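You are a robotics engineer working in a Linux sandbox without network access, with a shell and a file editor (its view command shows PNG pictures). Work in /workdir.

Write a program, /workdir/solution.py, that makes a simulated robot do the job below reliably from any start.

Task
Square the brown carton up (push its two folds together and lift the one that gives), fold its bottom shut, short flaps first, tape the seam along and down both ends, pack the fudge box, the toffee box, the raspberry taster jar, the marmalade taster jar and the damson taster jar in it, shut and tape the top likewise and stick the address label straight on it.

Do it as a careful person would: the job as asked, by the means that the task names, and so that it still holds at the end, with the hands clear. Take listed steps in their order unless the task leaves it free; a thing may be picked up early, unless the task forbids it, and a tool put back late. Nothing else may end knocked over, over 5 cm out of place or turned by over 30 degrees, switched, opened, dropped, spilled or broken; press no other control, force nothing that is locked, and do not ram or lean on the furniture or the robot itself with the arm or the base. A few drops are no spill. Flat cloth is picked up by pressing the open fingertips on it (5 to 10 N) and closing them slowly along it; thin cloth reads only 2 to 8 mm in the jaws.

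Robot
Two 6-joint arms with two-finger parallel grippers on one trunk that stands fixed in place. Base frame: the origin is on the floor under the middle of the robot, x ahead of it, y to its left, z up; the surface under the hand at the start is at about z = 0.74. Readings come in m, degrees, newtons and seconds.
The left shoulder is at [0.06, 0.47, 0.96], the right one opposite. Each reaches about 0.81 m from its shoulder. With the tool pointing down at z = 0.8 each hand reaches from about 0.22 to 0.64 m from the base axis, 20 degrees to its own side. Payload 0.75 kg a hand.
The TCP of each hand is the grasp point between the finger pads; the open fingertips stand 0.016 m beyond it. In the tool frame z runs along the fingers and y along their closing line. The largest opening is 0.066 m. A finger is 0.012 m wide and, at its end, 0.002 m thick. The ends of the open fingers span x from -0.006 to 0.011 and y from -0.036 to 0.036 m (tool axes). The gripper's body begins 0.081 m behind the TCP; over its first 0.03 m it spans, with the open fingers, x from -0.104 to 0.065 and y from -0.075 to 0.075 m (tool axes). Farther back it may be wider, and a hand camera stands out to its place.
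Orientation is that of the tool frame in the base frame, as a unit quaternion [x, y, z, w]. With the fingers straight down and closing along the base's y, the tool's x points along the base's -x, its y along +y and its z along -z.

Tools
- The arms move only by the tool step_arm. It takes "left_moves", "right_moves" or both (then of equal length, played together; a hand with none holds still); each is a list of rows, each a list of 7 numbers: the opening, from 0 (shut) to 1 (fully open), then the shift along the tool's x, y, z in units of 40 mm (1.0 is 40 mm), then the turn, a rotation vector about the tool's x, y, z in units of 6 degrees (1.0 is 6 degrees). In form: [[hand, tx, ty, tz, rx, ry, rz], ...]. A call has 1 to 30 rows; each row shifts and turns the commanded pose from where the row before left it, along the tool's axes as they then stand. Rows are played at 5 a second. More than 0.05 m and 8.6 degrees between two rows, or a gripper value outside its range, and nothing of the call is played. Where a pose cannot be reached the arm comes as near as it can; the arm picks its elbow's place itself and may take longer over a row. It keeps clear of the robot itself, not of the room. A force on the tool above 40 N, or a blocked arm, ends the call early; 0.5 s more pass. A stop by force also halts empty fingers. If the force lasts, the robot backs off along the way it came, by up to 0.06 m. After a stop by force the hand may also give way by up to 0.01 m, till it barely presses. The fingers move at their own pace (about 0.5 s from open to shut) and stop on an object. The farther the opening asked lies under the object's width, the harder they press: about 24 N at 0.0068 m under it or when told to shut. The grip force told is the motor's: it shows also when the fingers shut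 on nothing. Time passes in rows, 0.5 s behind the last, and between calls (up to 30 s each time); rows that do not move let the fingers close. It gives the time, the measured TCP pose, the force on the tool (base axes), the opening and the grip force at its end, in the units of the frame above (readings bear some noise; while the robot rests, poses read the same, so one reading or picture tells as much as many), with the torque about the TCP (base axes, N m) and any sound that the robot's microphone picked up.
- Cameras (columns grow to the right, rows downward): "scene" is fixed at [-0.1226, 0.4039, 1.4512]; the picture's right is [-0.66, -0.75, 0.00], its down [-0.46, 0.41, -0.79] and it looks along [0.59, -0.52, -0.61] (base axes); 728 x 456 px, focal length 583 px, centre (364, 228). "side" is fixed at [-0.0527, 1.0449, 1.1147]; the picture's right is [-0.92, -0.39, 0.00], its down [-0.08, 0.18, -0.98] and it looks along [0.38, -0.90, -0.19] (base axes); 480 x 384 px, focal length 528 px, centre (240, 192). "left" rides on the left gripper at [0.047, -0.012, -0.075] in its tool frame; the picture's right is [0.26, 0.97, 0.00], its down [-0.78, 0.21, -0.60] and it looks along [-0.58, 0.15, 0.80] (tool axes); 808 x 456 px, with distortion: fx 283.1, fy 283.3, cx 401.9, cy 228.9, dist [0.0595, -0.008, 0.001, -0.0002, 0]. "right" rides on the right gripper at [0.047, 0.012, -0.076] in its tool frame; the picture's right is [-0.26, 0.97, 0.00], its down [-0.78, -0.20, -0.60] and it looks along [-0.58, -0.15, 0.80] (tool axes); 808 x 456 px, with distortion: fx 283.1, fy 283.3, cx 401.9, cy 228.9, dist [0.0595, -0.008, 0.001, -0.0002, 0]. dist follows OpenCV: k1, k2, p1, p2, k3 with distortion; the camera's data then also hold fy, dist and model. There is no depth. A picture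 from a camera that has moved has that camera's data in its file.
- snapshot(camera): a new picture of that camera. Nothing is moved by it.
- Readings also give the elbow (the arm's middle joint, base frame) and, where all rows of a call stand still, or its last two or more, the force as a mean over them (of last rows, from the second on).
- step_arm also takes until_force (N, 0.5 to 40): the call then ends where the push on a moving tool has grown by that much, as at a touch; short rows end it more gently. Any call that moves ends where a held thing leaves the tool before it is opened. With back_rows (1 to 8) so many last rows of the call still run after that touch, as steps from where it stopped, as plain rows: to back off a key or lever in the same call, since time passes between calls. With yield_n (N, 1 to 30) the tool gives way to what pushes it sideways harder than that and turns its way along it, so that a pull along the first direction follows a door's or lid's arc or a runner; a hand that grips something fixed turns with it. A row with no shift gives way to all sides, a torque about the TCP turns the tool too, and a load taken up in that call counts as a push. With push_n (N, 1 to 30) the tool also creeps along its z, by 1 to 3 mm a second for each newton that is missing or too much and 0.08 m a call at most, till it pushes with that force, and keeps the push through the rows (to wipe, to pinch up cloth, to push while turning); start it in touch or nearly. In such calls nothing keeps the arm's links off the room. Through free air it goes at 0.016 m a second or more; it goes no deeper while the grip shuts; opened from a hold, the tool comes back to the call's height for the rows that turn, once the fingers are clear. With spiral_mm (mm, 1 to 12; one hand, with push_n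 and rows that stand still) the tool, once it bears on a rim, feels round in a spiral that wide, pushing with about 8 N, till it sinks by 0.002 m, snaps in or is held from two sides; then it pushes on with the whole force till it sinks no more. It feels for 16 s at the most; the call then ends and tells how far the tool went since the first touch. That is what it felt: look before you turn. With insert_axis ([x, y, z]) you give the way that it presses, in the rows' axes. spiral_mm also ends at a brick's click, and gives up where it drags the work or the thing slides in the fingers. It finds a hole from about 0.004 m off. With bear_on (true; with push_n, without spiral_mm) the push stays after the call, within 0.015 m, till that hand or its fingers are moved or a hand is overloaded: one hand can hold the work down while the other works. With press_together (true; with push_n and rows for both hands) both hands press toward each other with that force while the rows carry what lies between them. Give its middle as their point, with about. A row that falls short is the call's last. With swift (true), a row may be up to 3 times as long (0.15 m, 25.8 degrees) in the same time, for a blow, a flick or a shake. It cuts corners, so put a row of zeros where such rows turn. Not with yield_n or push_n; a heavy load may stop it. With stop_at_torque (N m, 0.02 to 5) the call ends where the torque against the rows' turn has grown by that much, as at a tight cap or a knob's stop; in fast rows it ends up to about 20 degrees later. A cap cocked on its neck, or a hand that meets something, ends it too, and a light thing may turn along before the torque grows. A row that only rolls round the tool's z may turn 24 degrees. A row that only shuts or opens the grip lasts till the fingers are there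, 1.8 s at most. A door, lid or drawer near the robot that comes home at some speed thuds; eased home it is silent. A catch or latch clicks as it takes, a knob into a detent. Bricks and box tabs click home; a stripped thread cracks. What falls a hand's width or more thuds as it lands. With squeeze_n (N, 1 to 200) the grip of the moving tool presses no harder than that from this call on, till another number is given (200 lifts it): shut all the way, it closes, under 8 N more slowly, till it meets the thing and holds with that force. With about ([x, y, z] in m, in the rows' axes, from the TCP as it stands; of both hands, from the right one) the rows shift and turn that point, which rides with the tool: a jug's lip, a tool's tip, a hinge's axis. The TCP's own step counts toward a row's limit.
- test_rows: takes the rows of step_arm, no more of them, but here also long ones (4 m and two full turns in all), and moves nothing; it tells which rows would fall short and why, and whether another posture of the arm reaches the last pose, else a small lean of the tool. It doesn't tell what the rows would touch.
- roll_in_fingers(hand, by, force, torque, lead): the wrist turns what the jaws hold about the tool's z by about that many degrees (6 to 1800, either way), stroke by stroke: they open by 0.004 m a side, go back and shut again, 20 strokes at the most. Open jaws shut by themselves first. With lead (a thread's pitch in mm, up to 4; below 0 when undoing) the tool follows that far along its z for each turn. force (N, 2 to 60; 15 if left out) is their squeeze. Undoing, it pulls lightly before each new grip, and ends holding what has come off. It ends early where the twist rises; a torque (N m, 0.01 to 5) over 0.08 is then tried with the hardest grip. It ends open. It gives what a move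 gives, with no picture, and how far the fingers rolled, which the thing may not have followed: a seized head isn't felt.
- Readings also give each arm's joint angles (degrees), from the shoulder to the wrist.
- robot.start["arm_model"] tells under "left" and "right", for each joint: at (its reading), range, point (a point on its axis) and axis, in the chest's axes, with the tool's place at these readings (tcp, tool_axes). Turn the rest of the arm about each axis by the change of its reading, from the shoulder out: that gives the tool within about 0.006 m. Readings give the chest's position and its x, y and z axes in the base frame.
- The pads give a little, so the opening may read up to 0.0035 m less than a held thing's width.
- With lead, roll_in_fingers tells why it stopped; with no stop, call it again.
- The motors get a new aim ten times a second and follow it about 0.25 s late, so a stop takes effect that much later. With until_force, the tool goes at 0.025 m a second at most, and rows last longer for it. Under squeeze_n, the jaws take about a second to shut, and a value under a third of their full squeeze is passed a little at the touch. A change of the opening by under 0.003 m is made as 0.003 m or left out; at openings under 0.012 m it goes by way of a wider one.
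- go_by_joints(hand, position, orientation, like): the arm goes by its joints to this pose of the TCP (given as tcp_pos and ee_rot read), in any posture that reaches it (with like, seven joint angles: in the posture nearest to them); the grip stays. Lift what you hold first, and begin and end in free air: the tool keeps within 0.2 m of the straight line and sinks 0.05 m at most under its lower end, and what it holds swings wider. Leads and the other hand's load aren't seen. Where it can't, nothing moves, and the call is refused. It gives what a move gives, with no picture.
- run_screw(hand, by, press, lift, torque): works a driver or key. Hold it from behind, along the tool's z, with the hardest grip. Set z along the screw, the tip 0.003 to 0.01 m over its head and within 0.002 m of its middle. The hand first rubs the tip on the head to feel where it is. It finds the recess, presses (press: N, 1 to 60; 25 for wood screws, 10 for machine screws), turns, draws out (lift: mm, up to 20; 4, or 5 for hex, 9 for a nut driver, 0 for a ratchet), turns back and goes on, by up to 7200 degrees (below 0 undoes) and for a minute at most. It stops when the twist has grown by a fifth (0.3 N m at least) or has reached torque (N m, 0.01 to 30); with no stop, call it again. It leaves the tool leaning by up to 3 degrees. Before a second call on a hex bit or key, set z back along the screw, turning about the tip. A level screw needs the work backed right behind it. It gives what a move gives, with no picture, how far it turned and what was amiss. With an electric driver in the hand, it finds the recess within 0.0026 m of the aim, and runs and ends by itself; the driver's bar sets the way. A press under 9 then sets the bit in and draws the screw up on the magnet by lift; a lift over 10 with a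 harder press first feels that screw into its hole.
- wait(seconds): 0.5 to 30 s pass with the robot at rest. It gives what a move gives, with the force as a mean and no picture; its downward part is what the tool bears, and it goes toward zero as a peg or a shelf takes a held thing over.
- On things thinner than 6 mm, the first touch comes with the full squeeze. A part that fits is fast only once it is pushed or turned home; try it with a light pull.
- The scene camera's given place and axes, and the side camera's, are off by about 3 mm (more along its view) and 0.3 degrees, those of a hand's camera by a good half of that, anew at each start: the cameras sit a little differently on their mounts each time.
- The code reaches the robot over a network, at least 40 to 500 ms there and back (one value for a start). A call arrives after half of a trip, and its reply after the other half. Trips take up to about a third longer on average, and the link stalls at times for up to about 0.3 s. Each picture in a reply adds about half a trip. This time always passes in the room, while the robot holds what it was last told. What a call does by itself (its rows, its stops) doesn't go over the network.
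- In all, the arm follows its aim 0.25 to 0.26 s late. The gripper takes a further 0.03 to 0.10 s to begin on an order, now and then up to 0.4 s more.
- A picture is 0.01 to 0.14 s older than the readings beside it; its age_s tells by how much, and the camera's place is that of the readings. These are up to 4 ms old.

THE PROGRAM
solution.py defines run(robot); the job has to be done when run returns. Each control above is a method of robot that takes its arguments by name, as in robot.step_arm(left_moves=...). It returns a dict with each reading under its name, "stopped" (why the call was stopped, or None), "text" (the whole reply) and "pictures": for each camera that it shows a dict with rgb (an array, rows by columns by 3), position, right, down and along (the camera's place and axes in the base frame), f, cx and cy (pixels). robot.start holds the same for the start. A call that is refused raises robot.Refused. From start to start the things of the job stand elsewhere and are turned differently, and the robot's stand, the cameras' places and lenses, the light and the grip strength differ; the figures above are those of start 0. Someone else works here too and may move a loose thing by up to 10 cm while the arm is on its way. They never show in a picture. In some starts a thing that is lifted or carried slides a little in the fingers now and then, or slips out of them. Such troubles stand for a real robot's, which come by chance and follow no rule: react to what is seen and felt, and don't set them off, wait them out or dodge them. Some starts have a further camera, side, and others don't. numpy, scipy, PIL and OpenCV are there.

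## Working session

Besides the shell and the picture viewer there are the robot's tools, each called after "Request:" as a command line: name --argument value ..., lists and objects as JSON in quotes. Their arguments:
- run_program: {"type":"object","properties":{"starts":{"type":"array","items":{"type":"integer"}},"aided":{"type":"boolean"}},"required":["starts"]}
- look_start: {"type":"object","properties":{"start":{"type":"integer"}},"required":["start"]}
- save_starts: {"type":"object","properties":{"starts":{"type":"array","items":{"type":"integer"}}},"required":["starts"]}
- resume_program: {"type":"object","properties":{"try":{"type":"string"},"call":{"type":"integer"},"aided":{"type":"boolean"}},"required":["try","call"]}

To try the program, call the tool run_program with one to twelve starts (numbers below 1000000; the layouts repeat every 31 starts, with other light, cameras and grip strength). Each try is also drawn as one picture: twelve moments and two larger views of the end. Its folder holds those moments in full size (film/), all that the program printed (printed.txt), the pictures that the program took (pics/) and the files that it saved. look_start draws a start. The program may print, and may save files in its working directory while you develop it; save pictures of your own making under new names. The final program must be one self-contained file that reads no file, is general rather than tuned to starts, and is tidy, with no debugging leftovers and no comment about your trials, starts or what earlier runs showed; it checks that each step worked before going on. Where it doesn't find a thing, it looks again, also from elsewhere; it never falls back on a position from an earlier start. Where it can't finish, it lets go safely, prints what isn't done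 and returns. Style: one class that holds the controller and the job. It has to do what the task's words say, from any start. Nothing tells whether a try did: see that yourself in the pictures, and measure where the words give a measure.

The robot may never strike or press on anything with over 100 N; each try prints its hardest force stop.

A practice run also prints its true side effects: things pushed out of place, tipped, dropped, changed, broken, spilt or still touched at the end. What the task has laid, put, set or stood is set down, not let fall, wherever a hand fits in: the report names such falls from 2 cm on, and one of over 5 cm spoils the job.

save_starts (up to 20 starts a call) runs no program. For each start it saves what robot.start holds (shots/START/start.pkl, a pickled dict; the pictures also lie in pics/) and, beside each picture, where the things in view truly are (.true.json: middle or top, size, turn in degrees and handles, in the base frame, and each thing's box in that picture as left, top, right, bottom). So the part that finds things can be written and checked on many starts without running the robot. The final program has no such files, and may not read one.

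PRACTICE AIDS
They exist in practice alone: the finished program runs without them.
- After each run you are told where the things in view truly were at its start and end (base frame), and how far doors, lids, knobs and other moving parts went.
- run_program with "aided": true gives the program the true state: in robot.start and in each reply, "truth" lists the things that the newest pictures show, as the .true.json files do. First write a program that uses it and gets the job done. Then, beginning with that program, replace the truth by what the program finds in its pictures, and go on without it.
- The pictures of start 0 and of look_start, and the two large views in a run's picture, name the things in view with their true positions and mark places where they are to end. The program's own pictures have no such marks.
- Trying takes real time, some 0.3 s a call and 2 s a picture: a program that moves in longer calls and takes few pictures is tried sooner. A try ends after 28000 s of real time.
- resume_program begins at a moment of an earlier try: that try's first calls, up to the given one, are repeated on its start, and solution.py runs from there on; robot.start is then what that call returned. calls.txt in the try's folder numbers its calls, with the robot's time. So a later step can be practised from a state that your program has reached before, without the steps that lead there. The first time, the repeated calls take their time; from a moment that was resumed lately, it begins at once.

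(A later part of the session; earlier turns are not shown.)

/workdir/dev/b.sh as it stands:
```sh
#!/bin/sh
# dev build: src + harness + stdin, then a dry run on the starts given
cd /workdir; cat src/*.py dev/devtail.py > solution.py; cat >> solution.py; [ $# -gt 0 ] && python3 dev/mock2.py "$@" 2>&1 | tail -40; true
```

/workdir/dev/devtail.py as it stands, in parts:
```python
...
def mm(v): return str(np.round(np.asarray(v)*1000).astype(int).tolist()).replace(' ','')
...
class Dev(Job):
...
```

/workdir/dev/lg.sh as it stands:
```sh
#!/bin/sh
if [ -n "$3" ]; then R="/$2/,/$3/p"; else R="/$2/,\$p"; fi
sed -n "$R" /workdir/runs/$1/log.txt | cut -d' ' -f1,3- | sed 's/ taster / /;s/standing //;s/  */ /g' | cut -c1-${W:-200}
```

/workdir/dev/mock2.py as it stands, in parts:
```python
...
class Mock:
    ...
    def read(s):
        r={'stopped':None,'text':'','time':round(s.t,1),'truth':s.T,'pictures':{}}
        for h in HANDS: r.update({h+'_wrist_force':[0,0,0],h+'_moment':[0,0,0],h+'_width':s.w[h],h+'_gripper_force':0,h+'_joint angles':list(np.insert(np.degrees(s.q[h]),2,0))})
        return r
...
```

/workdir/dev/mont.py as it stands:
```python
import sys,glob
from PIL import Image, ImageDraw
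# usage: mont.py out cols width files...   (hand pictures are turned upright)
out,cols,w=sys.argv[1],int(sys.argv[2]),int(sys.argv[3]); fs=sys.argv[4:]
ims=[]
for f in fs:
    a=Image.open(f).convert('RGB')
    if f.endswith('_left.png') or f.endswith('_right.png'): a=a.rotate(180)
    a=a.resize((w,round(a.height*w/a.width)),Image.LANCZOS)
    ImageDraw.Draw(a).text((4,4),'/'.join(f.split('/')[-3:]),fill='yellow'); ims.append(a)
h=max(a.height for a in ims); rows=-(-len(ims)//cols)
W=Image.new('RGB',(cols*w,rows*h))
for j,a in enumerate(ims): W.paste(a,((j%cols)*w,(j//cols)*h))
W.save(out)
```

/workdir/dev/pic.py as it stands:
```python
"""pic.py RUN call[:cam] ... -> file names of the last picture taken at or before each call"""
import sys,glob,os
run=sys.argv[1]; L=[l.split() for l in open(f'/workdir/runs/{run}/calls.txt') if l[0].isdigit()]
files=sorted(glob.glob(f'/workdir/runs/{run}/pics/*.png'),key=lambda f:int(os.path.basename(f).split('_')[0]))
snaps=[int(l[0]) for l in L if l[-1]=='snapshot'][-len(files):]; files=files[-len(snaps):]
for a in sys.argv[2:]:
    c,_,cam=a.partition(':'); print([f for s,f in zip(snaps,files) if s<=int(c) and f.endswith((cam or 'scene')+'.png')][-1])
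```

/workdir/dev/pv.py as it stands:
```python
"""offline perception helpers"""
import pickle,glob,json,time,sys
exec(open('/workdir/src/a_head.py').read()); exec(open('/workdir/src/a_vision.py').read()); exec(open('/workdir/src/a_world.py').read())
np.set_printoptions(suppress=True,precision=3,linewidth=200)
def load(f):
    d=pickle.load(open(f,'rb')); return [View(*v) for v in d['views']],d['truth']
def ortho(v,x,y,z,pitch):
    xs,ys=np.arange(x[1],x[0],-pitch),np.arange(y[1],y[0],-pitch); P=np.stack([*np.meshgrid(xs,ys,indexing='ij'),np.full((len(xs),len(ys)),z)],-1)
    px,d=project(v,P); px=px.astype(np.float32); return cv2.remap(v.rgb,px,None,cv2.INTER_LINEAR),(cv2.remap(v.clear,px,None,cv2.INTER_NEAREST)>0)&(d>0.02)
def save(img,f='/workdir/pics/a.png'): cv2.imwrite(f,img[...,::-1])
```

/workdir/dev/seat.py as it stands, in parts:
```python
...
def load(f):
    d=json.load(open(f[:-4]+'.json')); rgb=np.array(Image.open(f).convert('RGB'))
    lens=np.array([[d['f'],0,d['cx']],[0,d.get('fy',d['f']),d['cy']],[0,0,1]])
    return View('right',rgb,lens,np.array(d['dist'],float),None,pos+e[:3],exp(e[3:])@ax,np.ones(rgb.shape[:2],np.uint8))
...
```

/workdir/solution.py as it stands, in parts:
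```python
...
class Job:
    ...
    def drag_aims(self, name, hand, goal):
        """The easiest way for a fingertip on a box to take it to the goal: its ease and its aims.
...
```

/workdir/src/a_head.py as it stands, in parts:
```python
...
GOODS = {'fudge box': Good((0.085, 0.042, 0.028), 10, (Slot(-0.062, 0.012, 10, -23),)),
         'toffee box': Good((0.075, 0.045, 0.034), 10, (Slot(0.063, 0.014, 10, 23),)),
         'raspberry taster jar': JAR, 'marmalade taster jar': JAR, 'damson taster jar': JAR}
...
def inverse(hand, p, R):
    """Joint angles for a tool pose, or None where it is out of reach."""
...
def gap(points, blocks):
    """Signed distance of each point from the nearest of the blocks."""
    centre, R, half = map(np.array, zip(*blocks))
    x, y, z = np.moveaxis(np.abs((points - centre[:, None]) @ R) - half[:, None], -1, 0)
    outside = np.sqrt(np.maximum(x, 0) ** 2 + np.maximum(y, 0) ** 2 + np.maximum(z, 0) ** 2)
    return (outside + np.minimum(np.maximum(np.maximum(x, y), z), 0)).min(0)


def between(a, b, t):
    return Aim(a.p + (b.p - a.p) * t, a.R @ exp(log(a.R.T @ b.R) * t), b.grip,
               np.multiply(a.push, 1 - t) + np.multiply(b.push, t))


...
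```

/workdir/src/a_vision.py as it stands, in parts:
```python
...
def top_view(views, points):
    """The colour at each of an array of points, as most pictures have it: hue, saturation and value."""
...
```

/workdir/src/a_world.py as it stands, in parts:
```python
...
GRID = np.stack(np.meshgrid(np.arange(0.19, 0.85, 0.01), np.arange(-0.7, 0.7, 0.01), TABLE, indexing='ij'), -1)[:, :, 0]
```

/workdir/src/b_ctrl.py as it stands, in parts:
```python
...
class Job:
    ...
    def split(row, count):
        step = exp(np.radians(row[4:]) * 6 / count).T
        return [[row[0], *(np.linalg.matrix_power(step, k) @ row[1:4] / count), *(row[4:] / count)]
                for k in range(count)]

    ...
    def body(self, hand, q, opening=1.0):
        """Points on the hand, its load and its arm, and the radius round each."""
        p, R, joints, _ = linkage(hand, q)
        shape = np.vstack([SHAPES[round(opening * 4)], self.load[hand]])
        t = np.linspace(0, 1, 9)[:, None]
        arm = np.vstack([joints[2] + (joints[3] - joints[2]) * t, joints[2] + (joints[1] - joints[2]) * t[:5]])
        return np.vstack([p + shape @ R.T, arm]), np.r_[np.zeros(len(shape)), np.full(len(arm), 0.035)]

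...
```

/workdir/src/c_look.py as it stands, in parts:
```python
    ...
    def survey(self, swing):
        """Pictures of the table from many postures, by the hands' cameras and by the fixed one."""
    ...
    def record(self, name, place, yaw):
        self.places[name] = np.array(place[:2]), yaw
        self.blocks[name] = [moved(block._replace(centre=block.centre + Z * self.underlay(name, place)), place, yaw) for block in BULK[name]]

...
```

```bash
cd /workdir; python3 dev/mont.py pics/a.png 2 700 $(python3 dev/pic.py 075_start24 184 200 198:left 239); cat runs/075_start24/printed.txt | head; python3 - <<'E'
import pickle
d=pickle.load(open('/workdir/runs/075_start24/2.ck','rb'))
print({n:{k:v for k,v in t.items() if k in('centre','top','size','yaw')} for n,t in d['truth'].items() if 'carton' not in n and 'jar' not in n})
E
```

```text
Mishap: stopped in row 3 (left hand): the force on the tool passed its limit at 44 N (the readings are from after the stop); the commanded pose is now the measured one.
Mishap: stopped in row 1 (left hand): the force on the tool passed its limit at 40 N (the readings are from after the stop); the commanded pose is now the measured one.
Mishap: stopped in row 2 (left hand): the force on the tool passed its limit at 40 N (the readings are from after the stop); the commanded pose is now the measured one.
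Mishap: stopped in row 4 (left hand): the held thing left the tool; the commanded pose is now the measured one.
Mishap: the tape gun has slipped in the fingers.
done 11
{'fudge box': {'centre': [0.48815573926494804, 0.47894680962881214, 0.754], 'size': [0.085, 0.042, 0.028], 'yaw': np.float64(44.235506723348934)}, 'toffee box': {'centre': [0.5689419018317743, -0.198726855152199, 0.757], 'size': [0.075, 0.045, 0.034], 'yaw': np.float64(-70.76449327665107)}, 'address label': {'centre': [0.6011741614667893, 0.23140926451089205, 0.815], 'size': [0.076, 0.114, 0.0], 'yaw': np.float64(-121.76449327665107)}, 'red tape gun': {'centre': [0.42097485991252653, -0.4503371778849271, 0.769], 'size': [0.307, 0.125, 0.058], 'yaw': np.float64(8.235506723348934)}, 'label feeder': {'centre': [0.6232315206069228, 0.21749981061208026, 0.777], 'size': [0.12, 0.118, 0.075], 'yaw': np.float64(-121.76449327665107)}, 'teal t-shirt': {'centre': [0.609623297713559, 0.36544512574468097, 0.774]}}
```

View /workdir/pics/a.png

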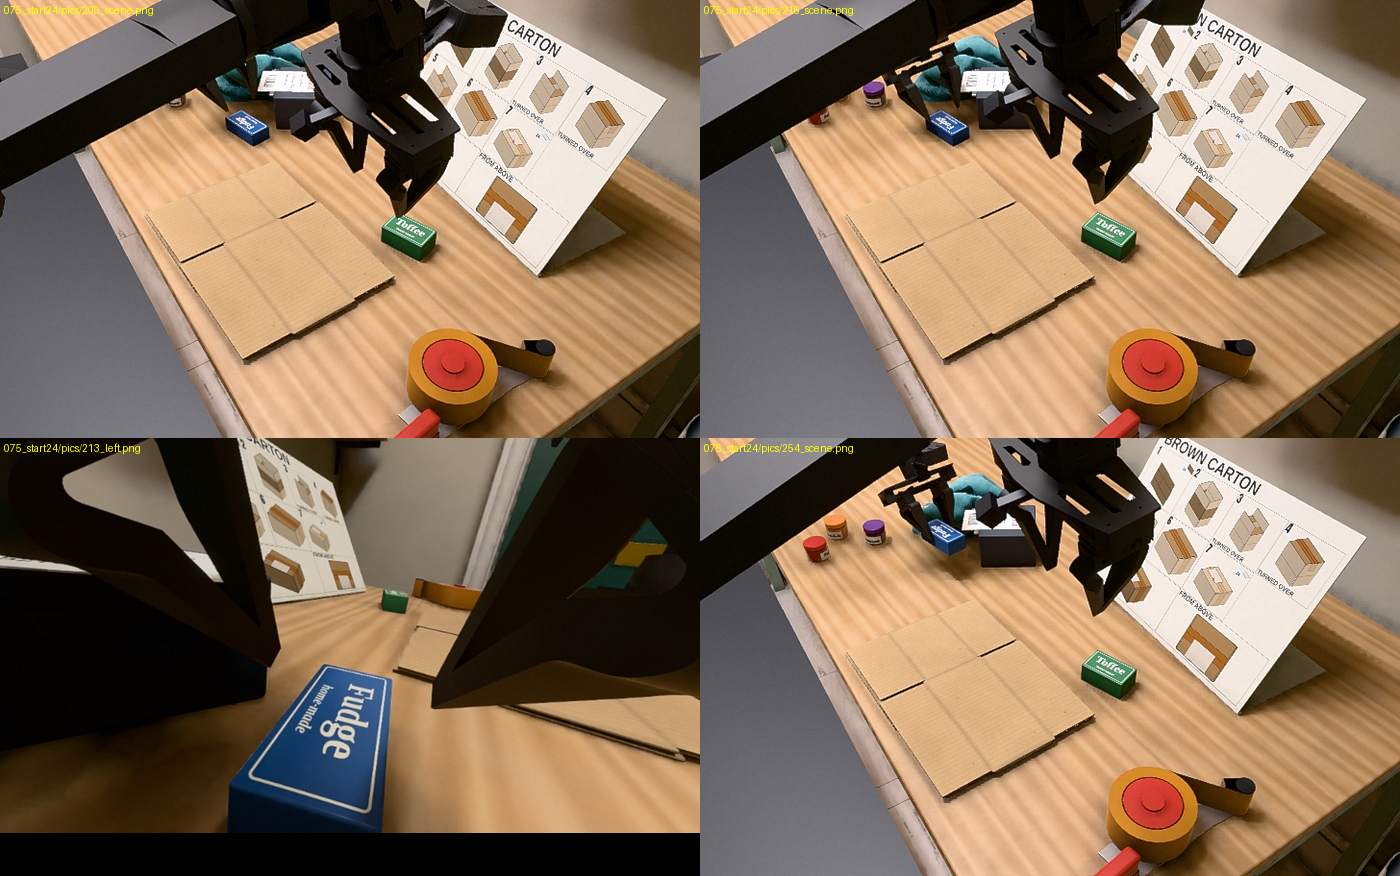

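```bash
cd /workdir; grep -H " frame " runs/075_*/log.txt | cut -c6-200; python3 - <<'E'
import pickle
for k in (1,2):
    d=pickle.load(open(f'/workdir/runs/075_start24/{k}.ck','rb'))
    print(d['places'], d['frame'], d['truth']['address label']['centre'], d['truth'].get('teal t-shirt'))
print(pickle.load(open('/workdir/dev/layouts.pkl','rb'))[24])
E
sed -n 1,14p runs/075_start24/log.txt | cut -c1-150
```

```text
075_start1/log.txt:39 43s frame 0.1 [12,0] [0,2,1,1,0,-1,0,-1,2,-1,-1,1,-4,0]
075_start15/log.txt:39 32s frame 0.4 [4,-3] [1,0,2,0,0,0,0,0,-2,1,0,1,-2,-2]
075_start20/log.txt:39 49s frame 0.9 [-2,-1] [1,0,1,0,1,0,0,0,0,0,-1,1,-3,-2]
075_start24/log.txt:39 35s frame 0.2 [-2,-1] [2,0,2,-1,-1,-1,-1,1,0,1,0,2,-2,-4]
075_start25/log.txt:39 48s frame 0.7 [3,-2] [1,1,1,0,0,0,-1,1,0,-1,0,0,-2,-3]
075_start3/log.txt:39 40s frame 0.8 [-2,-3] [1,0,2,0,0,0,0,1,-1,0,0,0,-2,-2]
075_start5/log.txt:39 36s frame 0.8 [7,-2] [0,1,1,1,0,-1,1,0,1,-1,-2,0,-1,0]
075_start8/log.txt:39 36s frame -0.2 [0,-1] [2,0,2,0,0,0,0,0,-1,0,-1,1,-3,-1]
075_start9/log.txt:39 34s frame 0.3 [6,-1] [1,0,1,0,1,-1,0,0,0,0,-1,0,-2,0]
{'fudge box': (array([0.60125, 0.042  ]), -94.2925745329708), 'toffee box': (array([ 0.6215 , -0.20675]), 106.00773279961106), 'raspberry taster jar': (array([0.29375, 0.04575]), 0.0), 'marmalade taster jar': (array([0.3995, 0.105 ]), 0.0), 'damson taster jar': (array([0.41375, 0.19375]), 0.0), 'tape gun': (array([ 0.42275, -0.44675]), 8.67344488565059), 'label': (array([0.593  , 0.17375]), 2.136086154674945), 'carton': (array([ 0.4404375 , -0.16946875]), 9.845680738595371)} (np.float64(0.23550672334893302), array([-0.00187535, -0.00107145,  0.        ])) [0.5934044089920807, 0.1753768547243965, 0.815] {'name': 'teal t-shirt', 'centre': [0.6056356625722338, 0.36242870966269425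, 0.775], 'corners': [[0.66, 0.275, 0.799], [0.706, 0.358, 0.771], [0.591, 0.484, 0.745], [0.494, 0.391, 0.743]], 'top_z': 0.843, 'own_corners': [[0.633, 0.301, 0.741], [0.586, 0.352, 0.741], [0.62, 0.467, 0.741], [0.648, 0.386, 0.741]], 'lies_open': 0.17, 'neck': [0.63, 0.377, 0.817]}
{'fudge box': (array([0.49, 0.48]), 45), 'toffee box': (array([ 0.568875, -0.198125]), -71.2810617100833), 'raspberry taster jar': (array([0.29, 0.4 ]), 0), 'marmalade taster jar': (array([0.35, 0.46]), 0), 'damson taster jar': (array([0.41, 0.4 ]), 0), 'tape gun': (array([ 0.42275, -0.44675]), 8.67344488565059), 'label': (array([0.593  , 0.17375]), 2.136086154674945), 'carton': (array([ 0.374875, -0.07875 ]), 0.15566293657858302)} (np.float64(0.23550672334893302), array([-0.00187535, -0.00107145,  0.        ])) [0.6011741614667893, 0.23140926451089205, 0.815] {'name': 'teal t-shirt', 'centre': [0.609623297713559, 0.36544512574468097, 0.774], 'corners': [[0.67, 0.282, 0.794], [0.711, 0.366, 0.764], [0.589, 0.486, 0.745], [0.492, 0.386, 0.743]], 'top_z': 0.84, 'own_corners': [[0.637, 0.304, 0.741], [0.587, 0.352, 0.742], [0.619, 0.471, 0.742], [0.648, 0.388, 0.741]], 'lies_open': 0.17, 'neck': [0.638, 0.382, 0.814]}
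{'fudge box': (array([0.605, 0.041]), 86.0), 'toffee box': (array([ 0.625, -0.209]), -74.0), 'raspberry taster jar': (array([0.295, 0.045]), 66.0), 'marmalade taster jar': (array([0.401, 0.105]), -61.0), 'damson taster jar': (array([0.416, 0.194]), -57.0), 'tape gun': (array([ 0.423625, -0.451875]), 8.160798606544818), 'label': (array([0.596, 0.174]), 2.0), 'flat carton': (array([ 0.44202361, -0.17086058]), 10.0)}
0 0s == stage 0 study
39 35s calibrated [-1.6  0.5 -0.4  4.   1.3  0.4] [-0.8  0.1  0.3  2.4 -0.2  0.8]
39 35s rise [-4.5 -5.4 -2.8 -3.4 -3.7 -3.3]
39 35s DBG scene [ 1. -4.] -0.1 [0.33 0.   0.99]
39 35s frame 0.2 [-2,-1] [2,0,2,-1,-1,-1,-1,1,0,1,0,2,-2,-4]
39 35s CK 1
39 35s == stage 1 prepare
43 70s find damson ta  moved[1,0] q[0.42 0.99 1.  ] err[1,-1] 0.0
48 74s find damson ta  moved[0,0] q[0.47 0.99 1.  ] err[1,-1] 0.0
55 83s picked l[415,192,834] b[2,0,5] w42.9 r[349,-502,1055] b[0,0,0] | w=2 c[428,-96,742] y-80 t0 
61 90s set l[413,396,771] b[-1,1,-2] w42.6 r[349,-502,1055] b[0,0,0] | w=2 c[428,-96,742] y-80 t0 
63 94s carried dam 4 [41,19] [41,40]
67 98s find raspberry  moved[-1,-2] q[0.43 0.99 1.  ] err[0,-1] 0.0
72 102s find raspberry  moved[0,0] q[0.45 0.99 1.  ] err[0,-1] 0.0
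```

```bash
cd /workdir; cat > dev/moved.py <<'E'
"""moved.py RUN...: when did things jump, by the truth kept with the finds"""
import pickle,glob,sys,numpy as np
for run in sys.argv[1:]:
    last={}; out=[]
    for f in ['survey.views']+sorted(x.split('/')[-1] for x in glob.glob(f'/workdir/runs/{run}/find*.views')):
        T=pickle.load(open(f'/workdir/runs/{run}/{f}','rb'))['truth']
        for n in('address label','label feeder','teal t-shirt','red tape gun'):
            if n in T:
                c=np.array(T[n]['centre']); y=T[n].get('yaw',0)
                if n in last and (np.linalg.norm(c-last[n][0])>(0.02 if 'gun' in n else 0.006)) and last[n][2]!='survey.views' and not(n=='address label' and c[2]>0.83): out.append(f"{f[4:8]} {n[:9]} {np.round((c-last[n][0])*1000).astype(int)} {y-last[n][1]:.0f}")
                last[n]=(c,y,f)
    print(run,out)
E
python3 dev/moved.py $(cd runs; ls -d 075_* 074_*)
```

```text
074_start11 []
074_start14 []
074_start19 []
074_start2 []
074_start27 []
074_start37 []
074_start55 []
074_start8 []
075_start1 []
075_start15 []
075_start20 []
075_start24 ['0167 address l [-4 64  0] -39', '0167 label fee [-9 48  0] -39', '0192 address l [ 6 -5  0] 2', '0192 label fee [ 7 -3  0] 2']
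075_start25 []
075_start3 []
075_start5 []
075_start8 []
075_start9 []
```

```bash
cd /workdir; W=150 sh dev/lg.sh 075_start24 "stage 1" "stage 2" | sed -n '14,34p'; python3 dev/mont.py pics/a.png 3 480 $(python3 dev/pic.py 075_start24 150 162 167 171 177 184)
```

```text
98 picked l[400,102,835] b[1,0,4] w43.2 r[349,-502,1056] b[0,0,-1] | w=2 c[428,-96,742] y-80 t0 
104 set l[353,459,768] b[-1,-1,1] w43.2 r[349,-502,1056] b[0,0,-1] | w=2 c[428,-96,742] y-80 t0 
106 carried mar 4 [40,10] [35,46]
111 find carton flat moved[1,0] q[0.26 0.99 0.78] err[1,0] -0.4
119 find carton flat moved[11,-10] q[0.26 0.99 0.87] err[-1,0] -0.5
124 find carton flat moved[4,1] q[0.21 0.99 0.8 ] err[3,1] -1.8
132 find carton flat moved[5,-4] q[0.22 0.99 0.83] err[4,1] -2.1
136 find toffee bo moved[2,0] q[0.38 0.82 1.05] err[-1,0] 0.4
142 find toffee bo moved[-1,2] q[0.39 0.78 1.35] err[0,1] -0.5
142 dragged tof 4 [62,-21] [57,-20]
150 find fudge box moved[2,0] q[0.42 0.99 0.75] err[0,0] -0.7
156 find fudge box moved[2,4] q[0.3 0.99 0.42] err[0,1] 0.2
156 dragged fud 1 [60,4] [55,0]
160 find fudge box moved[1,0] q[0.31 0.99 0.61] err[1,1] 0.5
167 find fudge box moved[4,-107] q[0.4 0.94 0.52] err[0,-1] -0.4
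167 dragged fud 3 [55,0] [51,13]
171 find fudge box moved[1,0] q[0.33 0.99 0.91] err[1,-1] -0.1
177 find fudge box moved[0,-3] q[0.34 0.99 0.75] err[0,-1] -0.4
177 dragged fud 3 [51,13] [49,22]
181 find fudge box moved[0,0] q[0.38 0.99 0.44] err[0,-1] 0.4
183 ! stopped in row 3 (left hand): the force on the tool passed its limit at 44 N (the readings are from after the stop); the commanded pose is now t
```

View /workdir/pics/a.png

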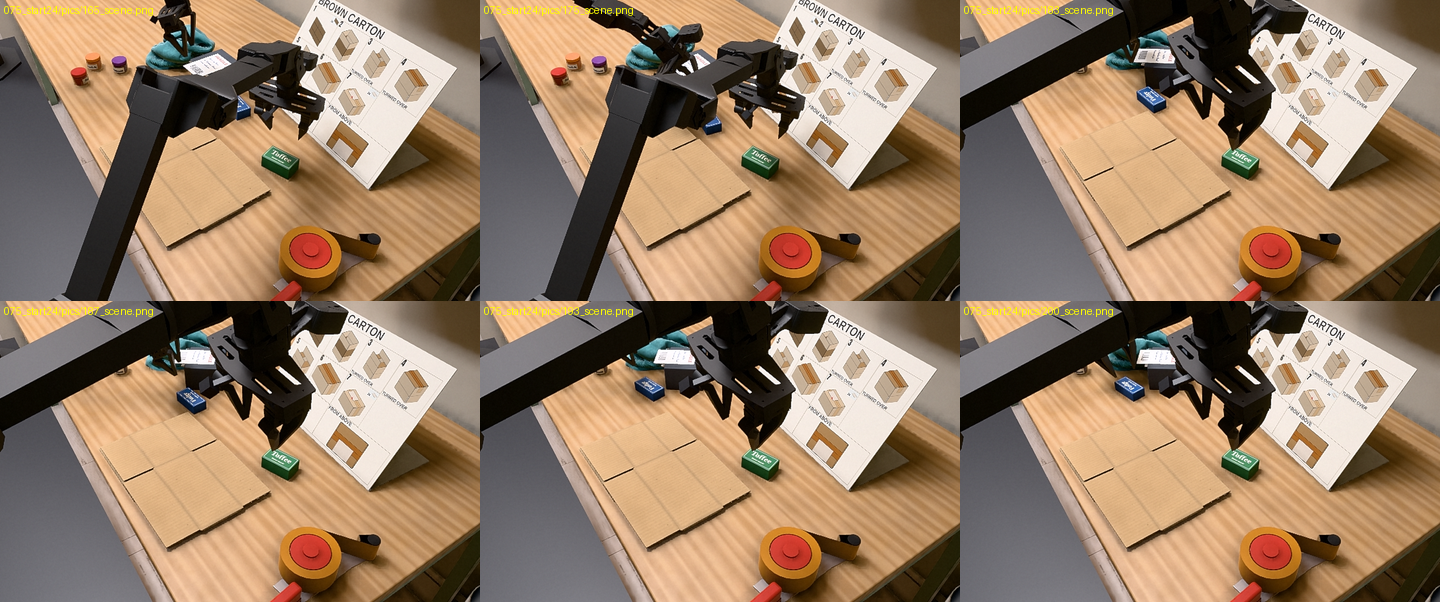

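```bash
cd /workdir; export OMP_NUM_THREADS=1 OPENBLAS_NUM_THREADS=1; sh dev/b.sh -v 24 <<'E'
def run(robot):
    d=Dev(robot,ck='075_start24/1'); s=d
    s.record('carton',(0.375,-0.079),0); s.record('fudge box',(0.551,0.003),-94); s.record('toffee box',(0.57,-0.2),-71)
    for n,p in zip(list(GOODS)[2:],((0.29,0.4),(0.35,0.46),(0.41,0.4))): s.record(n,p,0)
    e,aims=s.drag_aims('fudge box','left',np.array([0.51,0.24])); print(e,np.degrees(np.arccos(-aims[0].R[2,2])))
    for a,b in zip(aims,aims[1:]):
        for t in np.linspace(0,1,5)[:-1]:
            m=between(a,b,t); q=inverse('left',m.p,m.R); P,r=s.body('left',q,0); 
            print(mm(m.p),[(round((gap(P,[B])-r).min()*1000),mm(m.R.T@(P[(gap(P,[B])-r).argmin()]-m.p))) for B in s.blocks['label']])
E
grep -h -E "find .* moved\[-?[0-9]{2,3},|find .* moved\[-?[0-9]+,-?[0-9]{2,3}\]" runs/07[45]_*/log.txt | grep -v -E "carton|WARN" | cut -c1-120; python3 - <<'E'
import pickle
for r in ('075_start24',):
    import glob
    for f in sorted(glob.glob(f'/workdir/runs/{r}/find01[5-7]*.views')):
        T=pickle.load(open(f,'rb'))['truth']; print(f[-14:],[(n[:5],[round(x,3) for x in T[n]['centre']],round(T[n].get('yaw',0))) for n in('label feeder','fudge box','teal t-shirt') if n in T])
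E
```

```text
0.045513760041864575 39.0
[551,5,785] [(34, '[22,75,-77]'), (22, '[22,75,-77]')]
[549,24,786] [(25, '[22,75,-77]'), (24, '[22,75,-77]')]
[547,43,786] [(26, '[22,75,-77]'), (29, '[22,75,-77]')]
[544,62,786] [(25, '[28,27,-44]'), (33, '[22,75,-77]')]
[542,81,786] [(13, '[28,27,-44]'), (25, '[-23,23,-32]')]
[540,100,785] [(10, '[24,23,-32]'), (8, '[-18,20,-20]')]
[537,119,785] [(8, '[-18,20,-20]'), (5, '[-18,20,-20]')]
[535,138,785] [(4, '[-23,23,-32]'), (4, '[-23,23,-32]')]
[533,157,784] [(3, '[-23,1,-32]'), (3, '[-23,23,-32]')]
[530,177,784] [(2, '[-23,23,-32]'), (3, '[-23,23,-32]')]
[526,196,784] [(2, '[-23,23,-32]'), (5, '[-23,23,-32]')]
[523,216,784] [(1, '[-23,1,-32]'), (7, '[-23,23,-32]')]

24 [523,216,784] [(1, '[-23,1,-32]'), (7, '[-23,23,-32]')] 0 s carries 0
186 253s find fudge box  moved[14,0] q[0.25 0.98 0.67] err[-2,0] -1.4
113 138s find damson ta  moved[35,89] q[0.44 0.99 1.19] err[1,1] 0.0
54 83s find raspberry  moved[70,-75] q[0.24 0.5  2.  ] err[-1,-1] 0.0
72 99s find raspberry  moved[69,-76] q[0.23 0.5  2.  ] err[-1,0] 0.0
94 119s find raspberry  moved[69,-77] q[0.24 0.5  2.  ] err[0,0] 0.0
106 129s find raspberry  moved[73,-75] q[0.23 0.5  2.  ] err[-1,0] 0.0
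129 151s find raspberry  moved[68,-75] q[0.23 0.5  2.  ] err[-1,0] 0.0
147 166s find raspberry  moved[69,-76] q[0.23 0.5  2.  ] err[0,0] 0.0
171 189s find raspberry  moved[69,-76] q[0.22 0.5  2.  ] err[-1,0] 0.0
189 204s find raspberry  moved[69,-77] q[0.23 0.5  2.  ] err[-1,0] 0.0
212 226s find raspberry  moved[69,-76] q[0.23 0.5  2.  ] err[-1,0] 0.0
230 241s find raspberry  moved[70,-75] q[0.25 0.5  2.  ] err[0,0] 0.0
253 262s find raspberry  moved[68,-76] q[0.25 0.5  2.  ] err[-1,0] 0.0
271 278s find raspberry  moved[68,-76] q[0.21 0.5  2.  ] err[-1,0] 0.0
295 300s find raspberry  moved[69,-75] q[0.22 0.5  2.  ] err[-1,1] 0.0
314 317s find raspberry  moved[69,-77] q[0.23 0.5  2.  ] err[0,-1] 0.0
338 339s find raspberry  moved[68,-77] q[0.23 0.5  2.  ] err[-1,-1] 0.0
357 356s find raspberry  moved[69,-77] q[0.24 0.5  2.  ] err[-1,0] 0.0
48 84s find raspberry  moved[36,57] q[0.42 0.99 0.75] err[0,2] 0.0
48 91s find raspberry  moved[40,-34] q[0.51 0.99 1.  ] err[-1,0] 0.0
167 226s find fudge box  moved[4,-107] q[0.4  0.94 0.52] err[0,-1] -0.4
652 947s find damson ta  moved[37,24] q[0.58 0.96 1.73] err[2,-1] 0.0
1018 1473s find label  moved[8,58] q[0.57 0.97 1.72] err[0,1] 0.3
607 1083s find raspberry  moved[13,-54] q[0.49 0.99 1.  ] err[0,0] 0.0
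48 75s find raspberry  moved[-10,51] q[0.48 1.   2.  ] err[-1,2] 0.0
find0150.views [('label', [0.619, 0.175, 0.777], -88), ('fudge', [0.603, 0.042, 0.754], 86)]
find0156.views [('label', [0.619, 0.175, 0.777], -88), ('fudge', [0.552, 0.003, 0.754], 80)]
find0160.views [('label', [0.619, 0.175, 0.777], -88), ('fudge', [0.552, 0.003, 0.754], 80)]
find0167.views [('label', [0.61, 0.223, 0.777], -127), ('fudge', [0.514, 0.134, 0.754], 96), ('teal ', [0.61, 0.366, 0.774], 0)]
find0171.views [('label', [0.61, 0.223, 0.777], -127), ('fudge', [0.514, 0.134, 0.754], 96), ('teal ', [0.61, 0.366, 0.774], 0)]
find0177.views [('label', [0.61, 0.223, 0.777], -127), ('fudge', [0.489, 0.218, 0.754], 102), ('teal ', [0.61, 0.366, 0.774], 0)]
```

```bash
cd /workdir; export OMP_NUM_THREADS=1 OPENBLAS_NUM_THREADS=1; cat > /tmp/t2.py <<'E'
__name__='x'
exec(open('/workdir/dev/pv.py').read())
out=[]
for s in (24,1,5,9,15,20,25,8):
    V,T=load(f'/workdir/runs/075_start{s}/survey.views')
    hue,sat,val=C=top_view(V,GRID); usual=[np.median(c) for c in C]
    bare=(np.abs(hue-usual[0])<8)&(np.abs(sat-usual[1])<0.13)&(val>0.55*usual[2])
    im=(cv2.cvtColor(cv2.merge(C),cv2.COLOR_HSV2RGB)*255).astype(np.uint8); im2=im.copy(); im2[~bare]//=2
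    im=cv2.resize(im2[::-1,::-1],None,fx=4,fy=4,interpolation=cv2.INTER_NEAREST)
    t=T.get('teal t-shirt'); print(s,[n for n in T if 'carton' not in n and 'jar' not in n and 'box' not in n],t and (t['centre'],t['top_z']))
    if t:
        for c in t['corners']: cv2.circle(im,(int((0.7-c[1])*400),int((0.85-c[0])*400)),3,(255,0,255),-1)
    out.append(im)
save(np.vstack([np.hstack(out[k:k+2]) for k in range(0,8,2)]))
E
python3 /tmp/t2.py
```

```text
24 ['address label', 'red tape gun', 'teal t-shirt'] ([0.609, 0.361, 0.775], 0.843)
1 ['address label', 'red tape gun', 'teal t-shirt'] ([0.609, 0.411, 0.775], 0.843)
5 ['address label', 'red tape gun', 'teal t-shirt'] ([0.559, 0.311, 0.775], 0.843)
9 ['address label', 'red tape gun', 'teal t-shirt'] ([0.559, 0.411, 0.775], 0.843)
15 ['address label', 'red tape gun', 'teal t-shirt'] ([0.609, 0.361, 0.775], 0.843)
20 ['address label', 'red tape gun', 'teal t-shirt'] ([0.659, 0.511, 0.775], 0.843)
25 ['address label', 'red tape gun'] None
8 ['address label', 'red tape gun'] None
```

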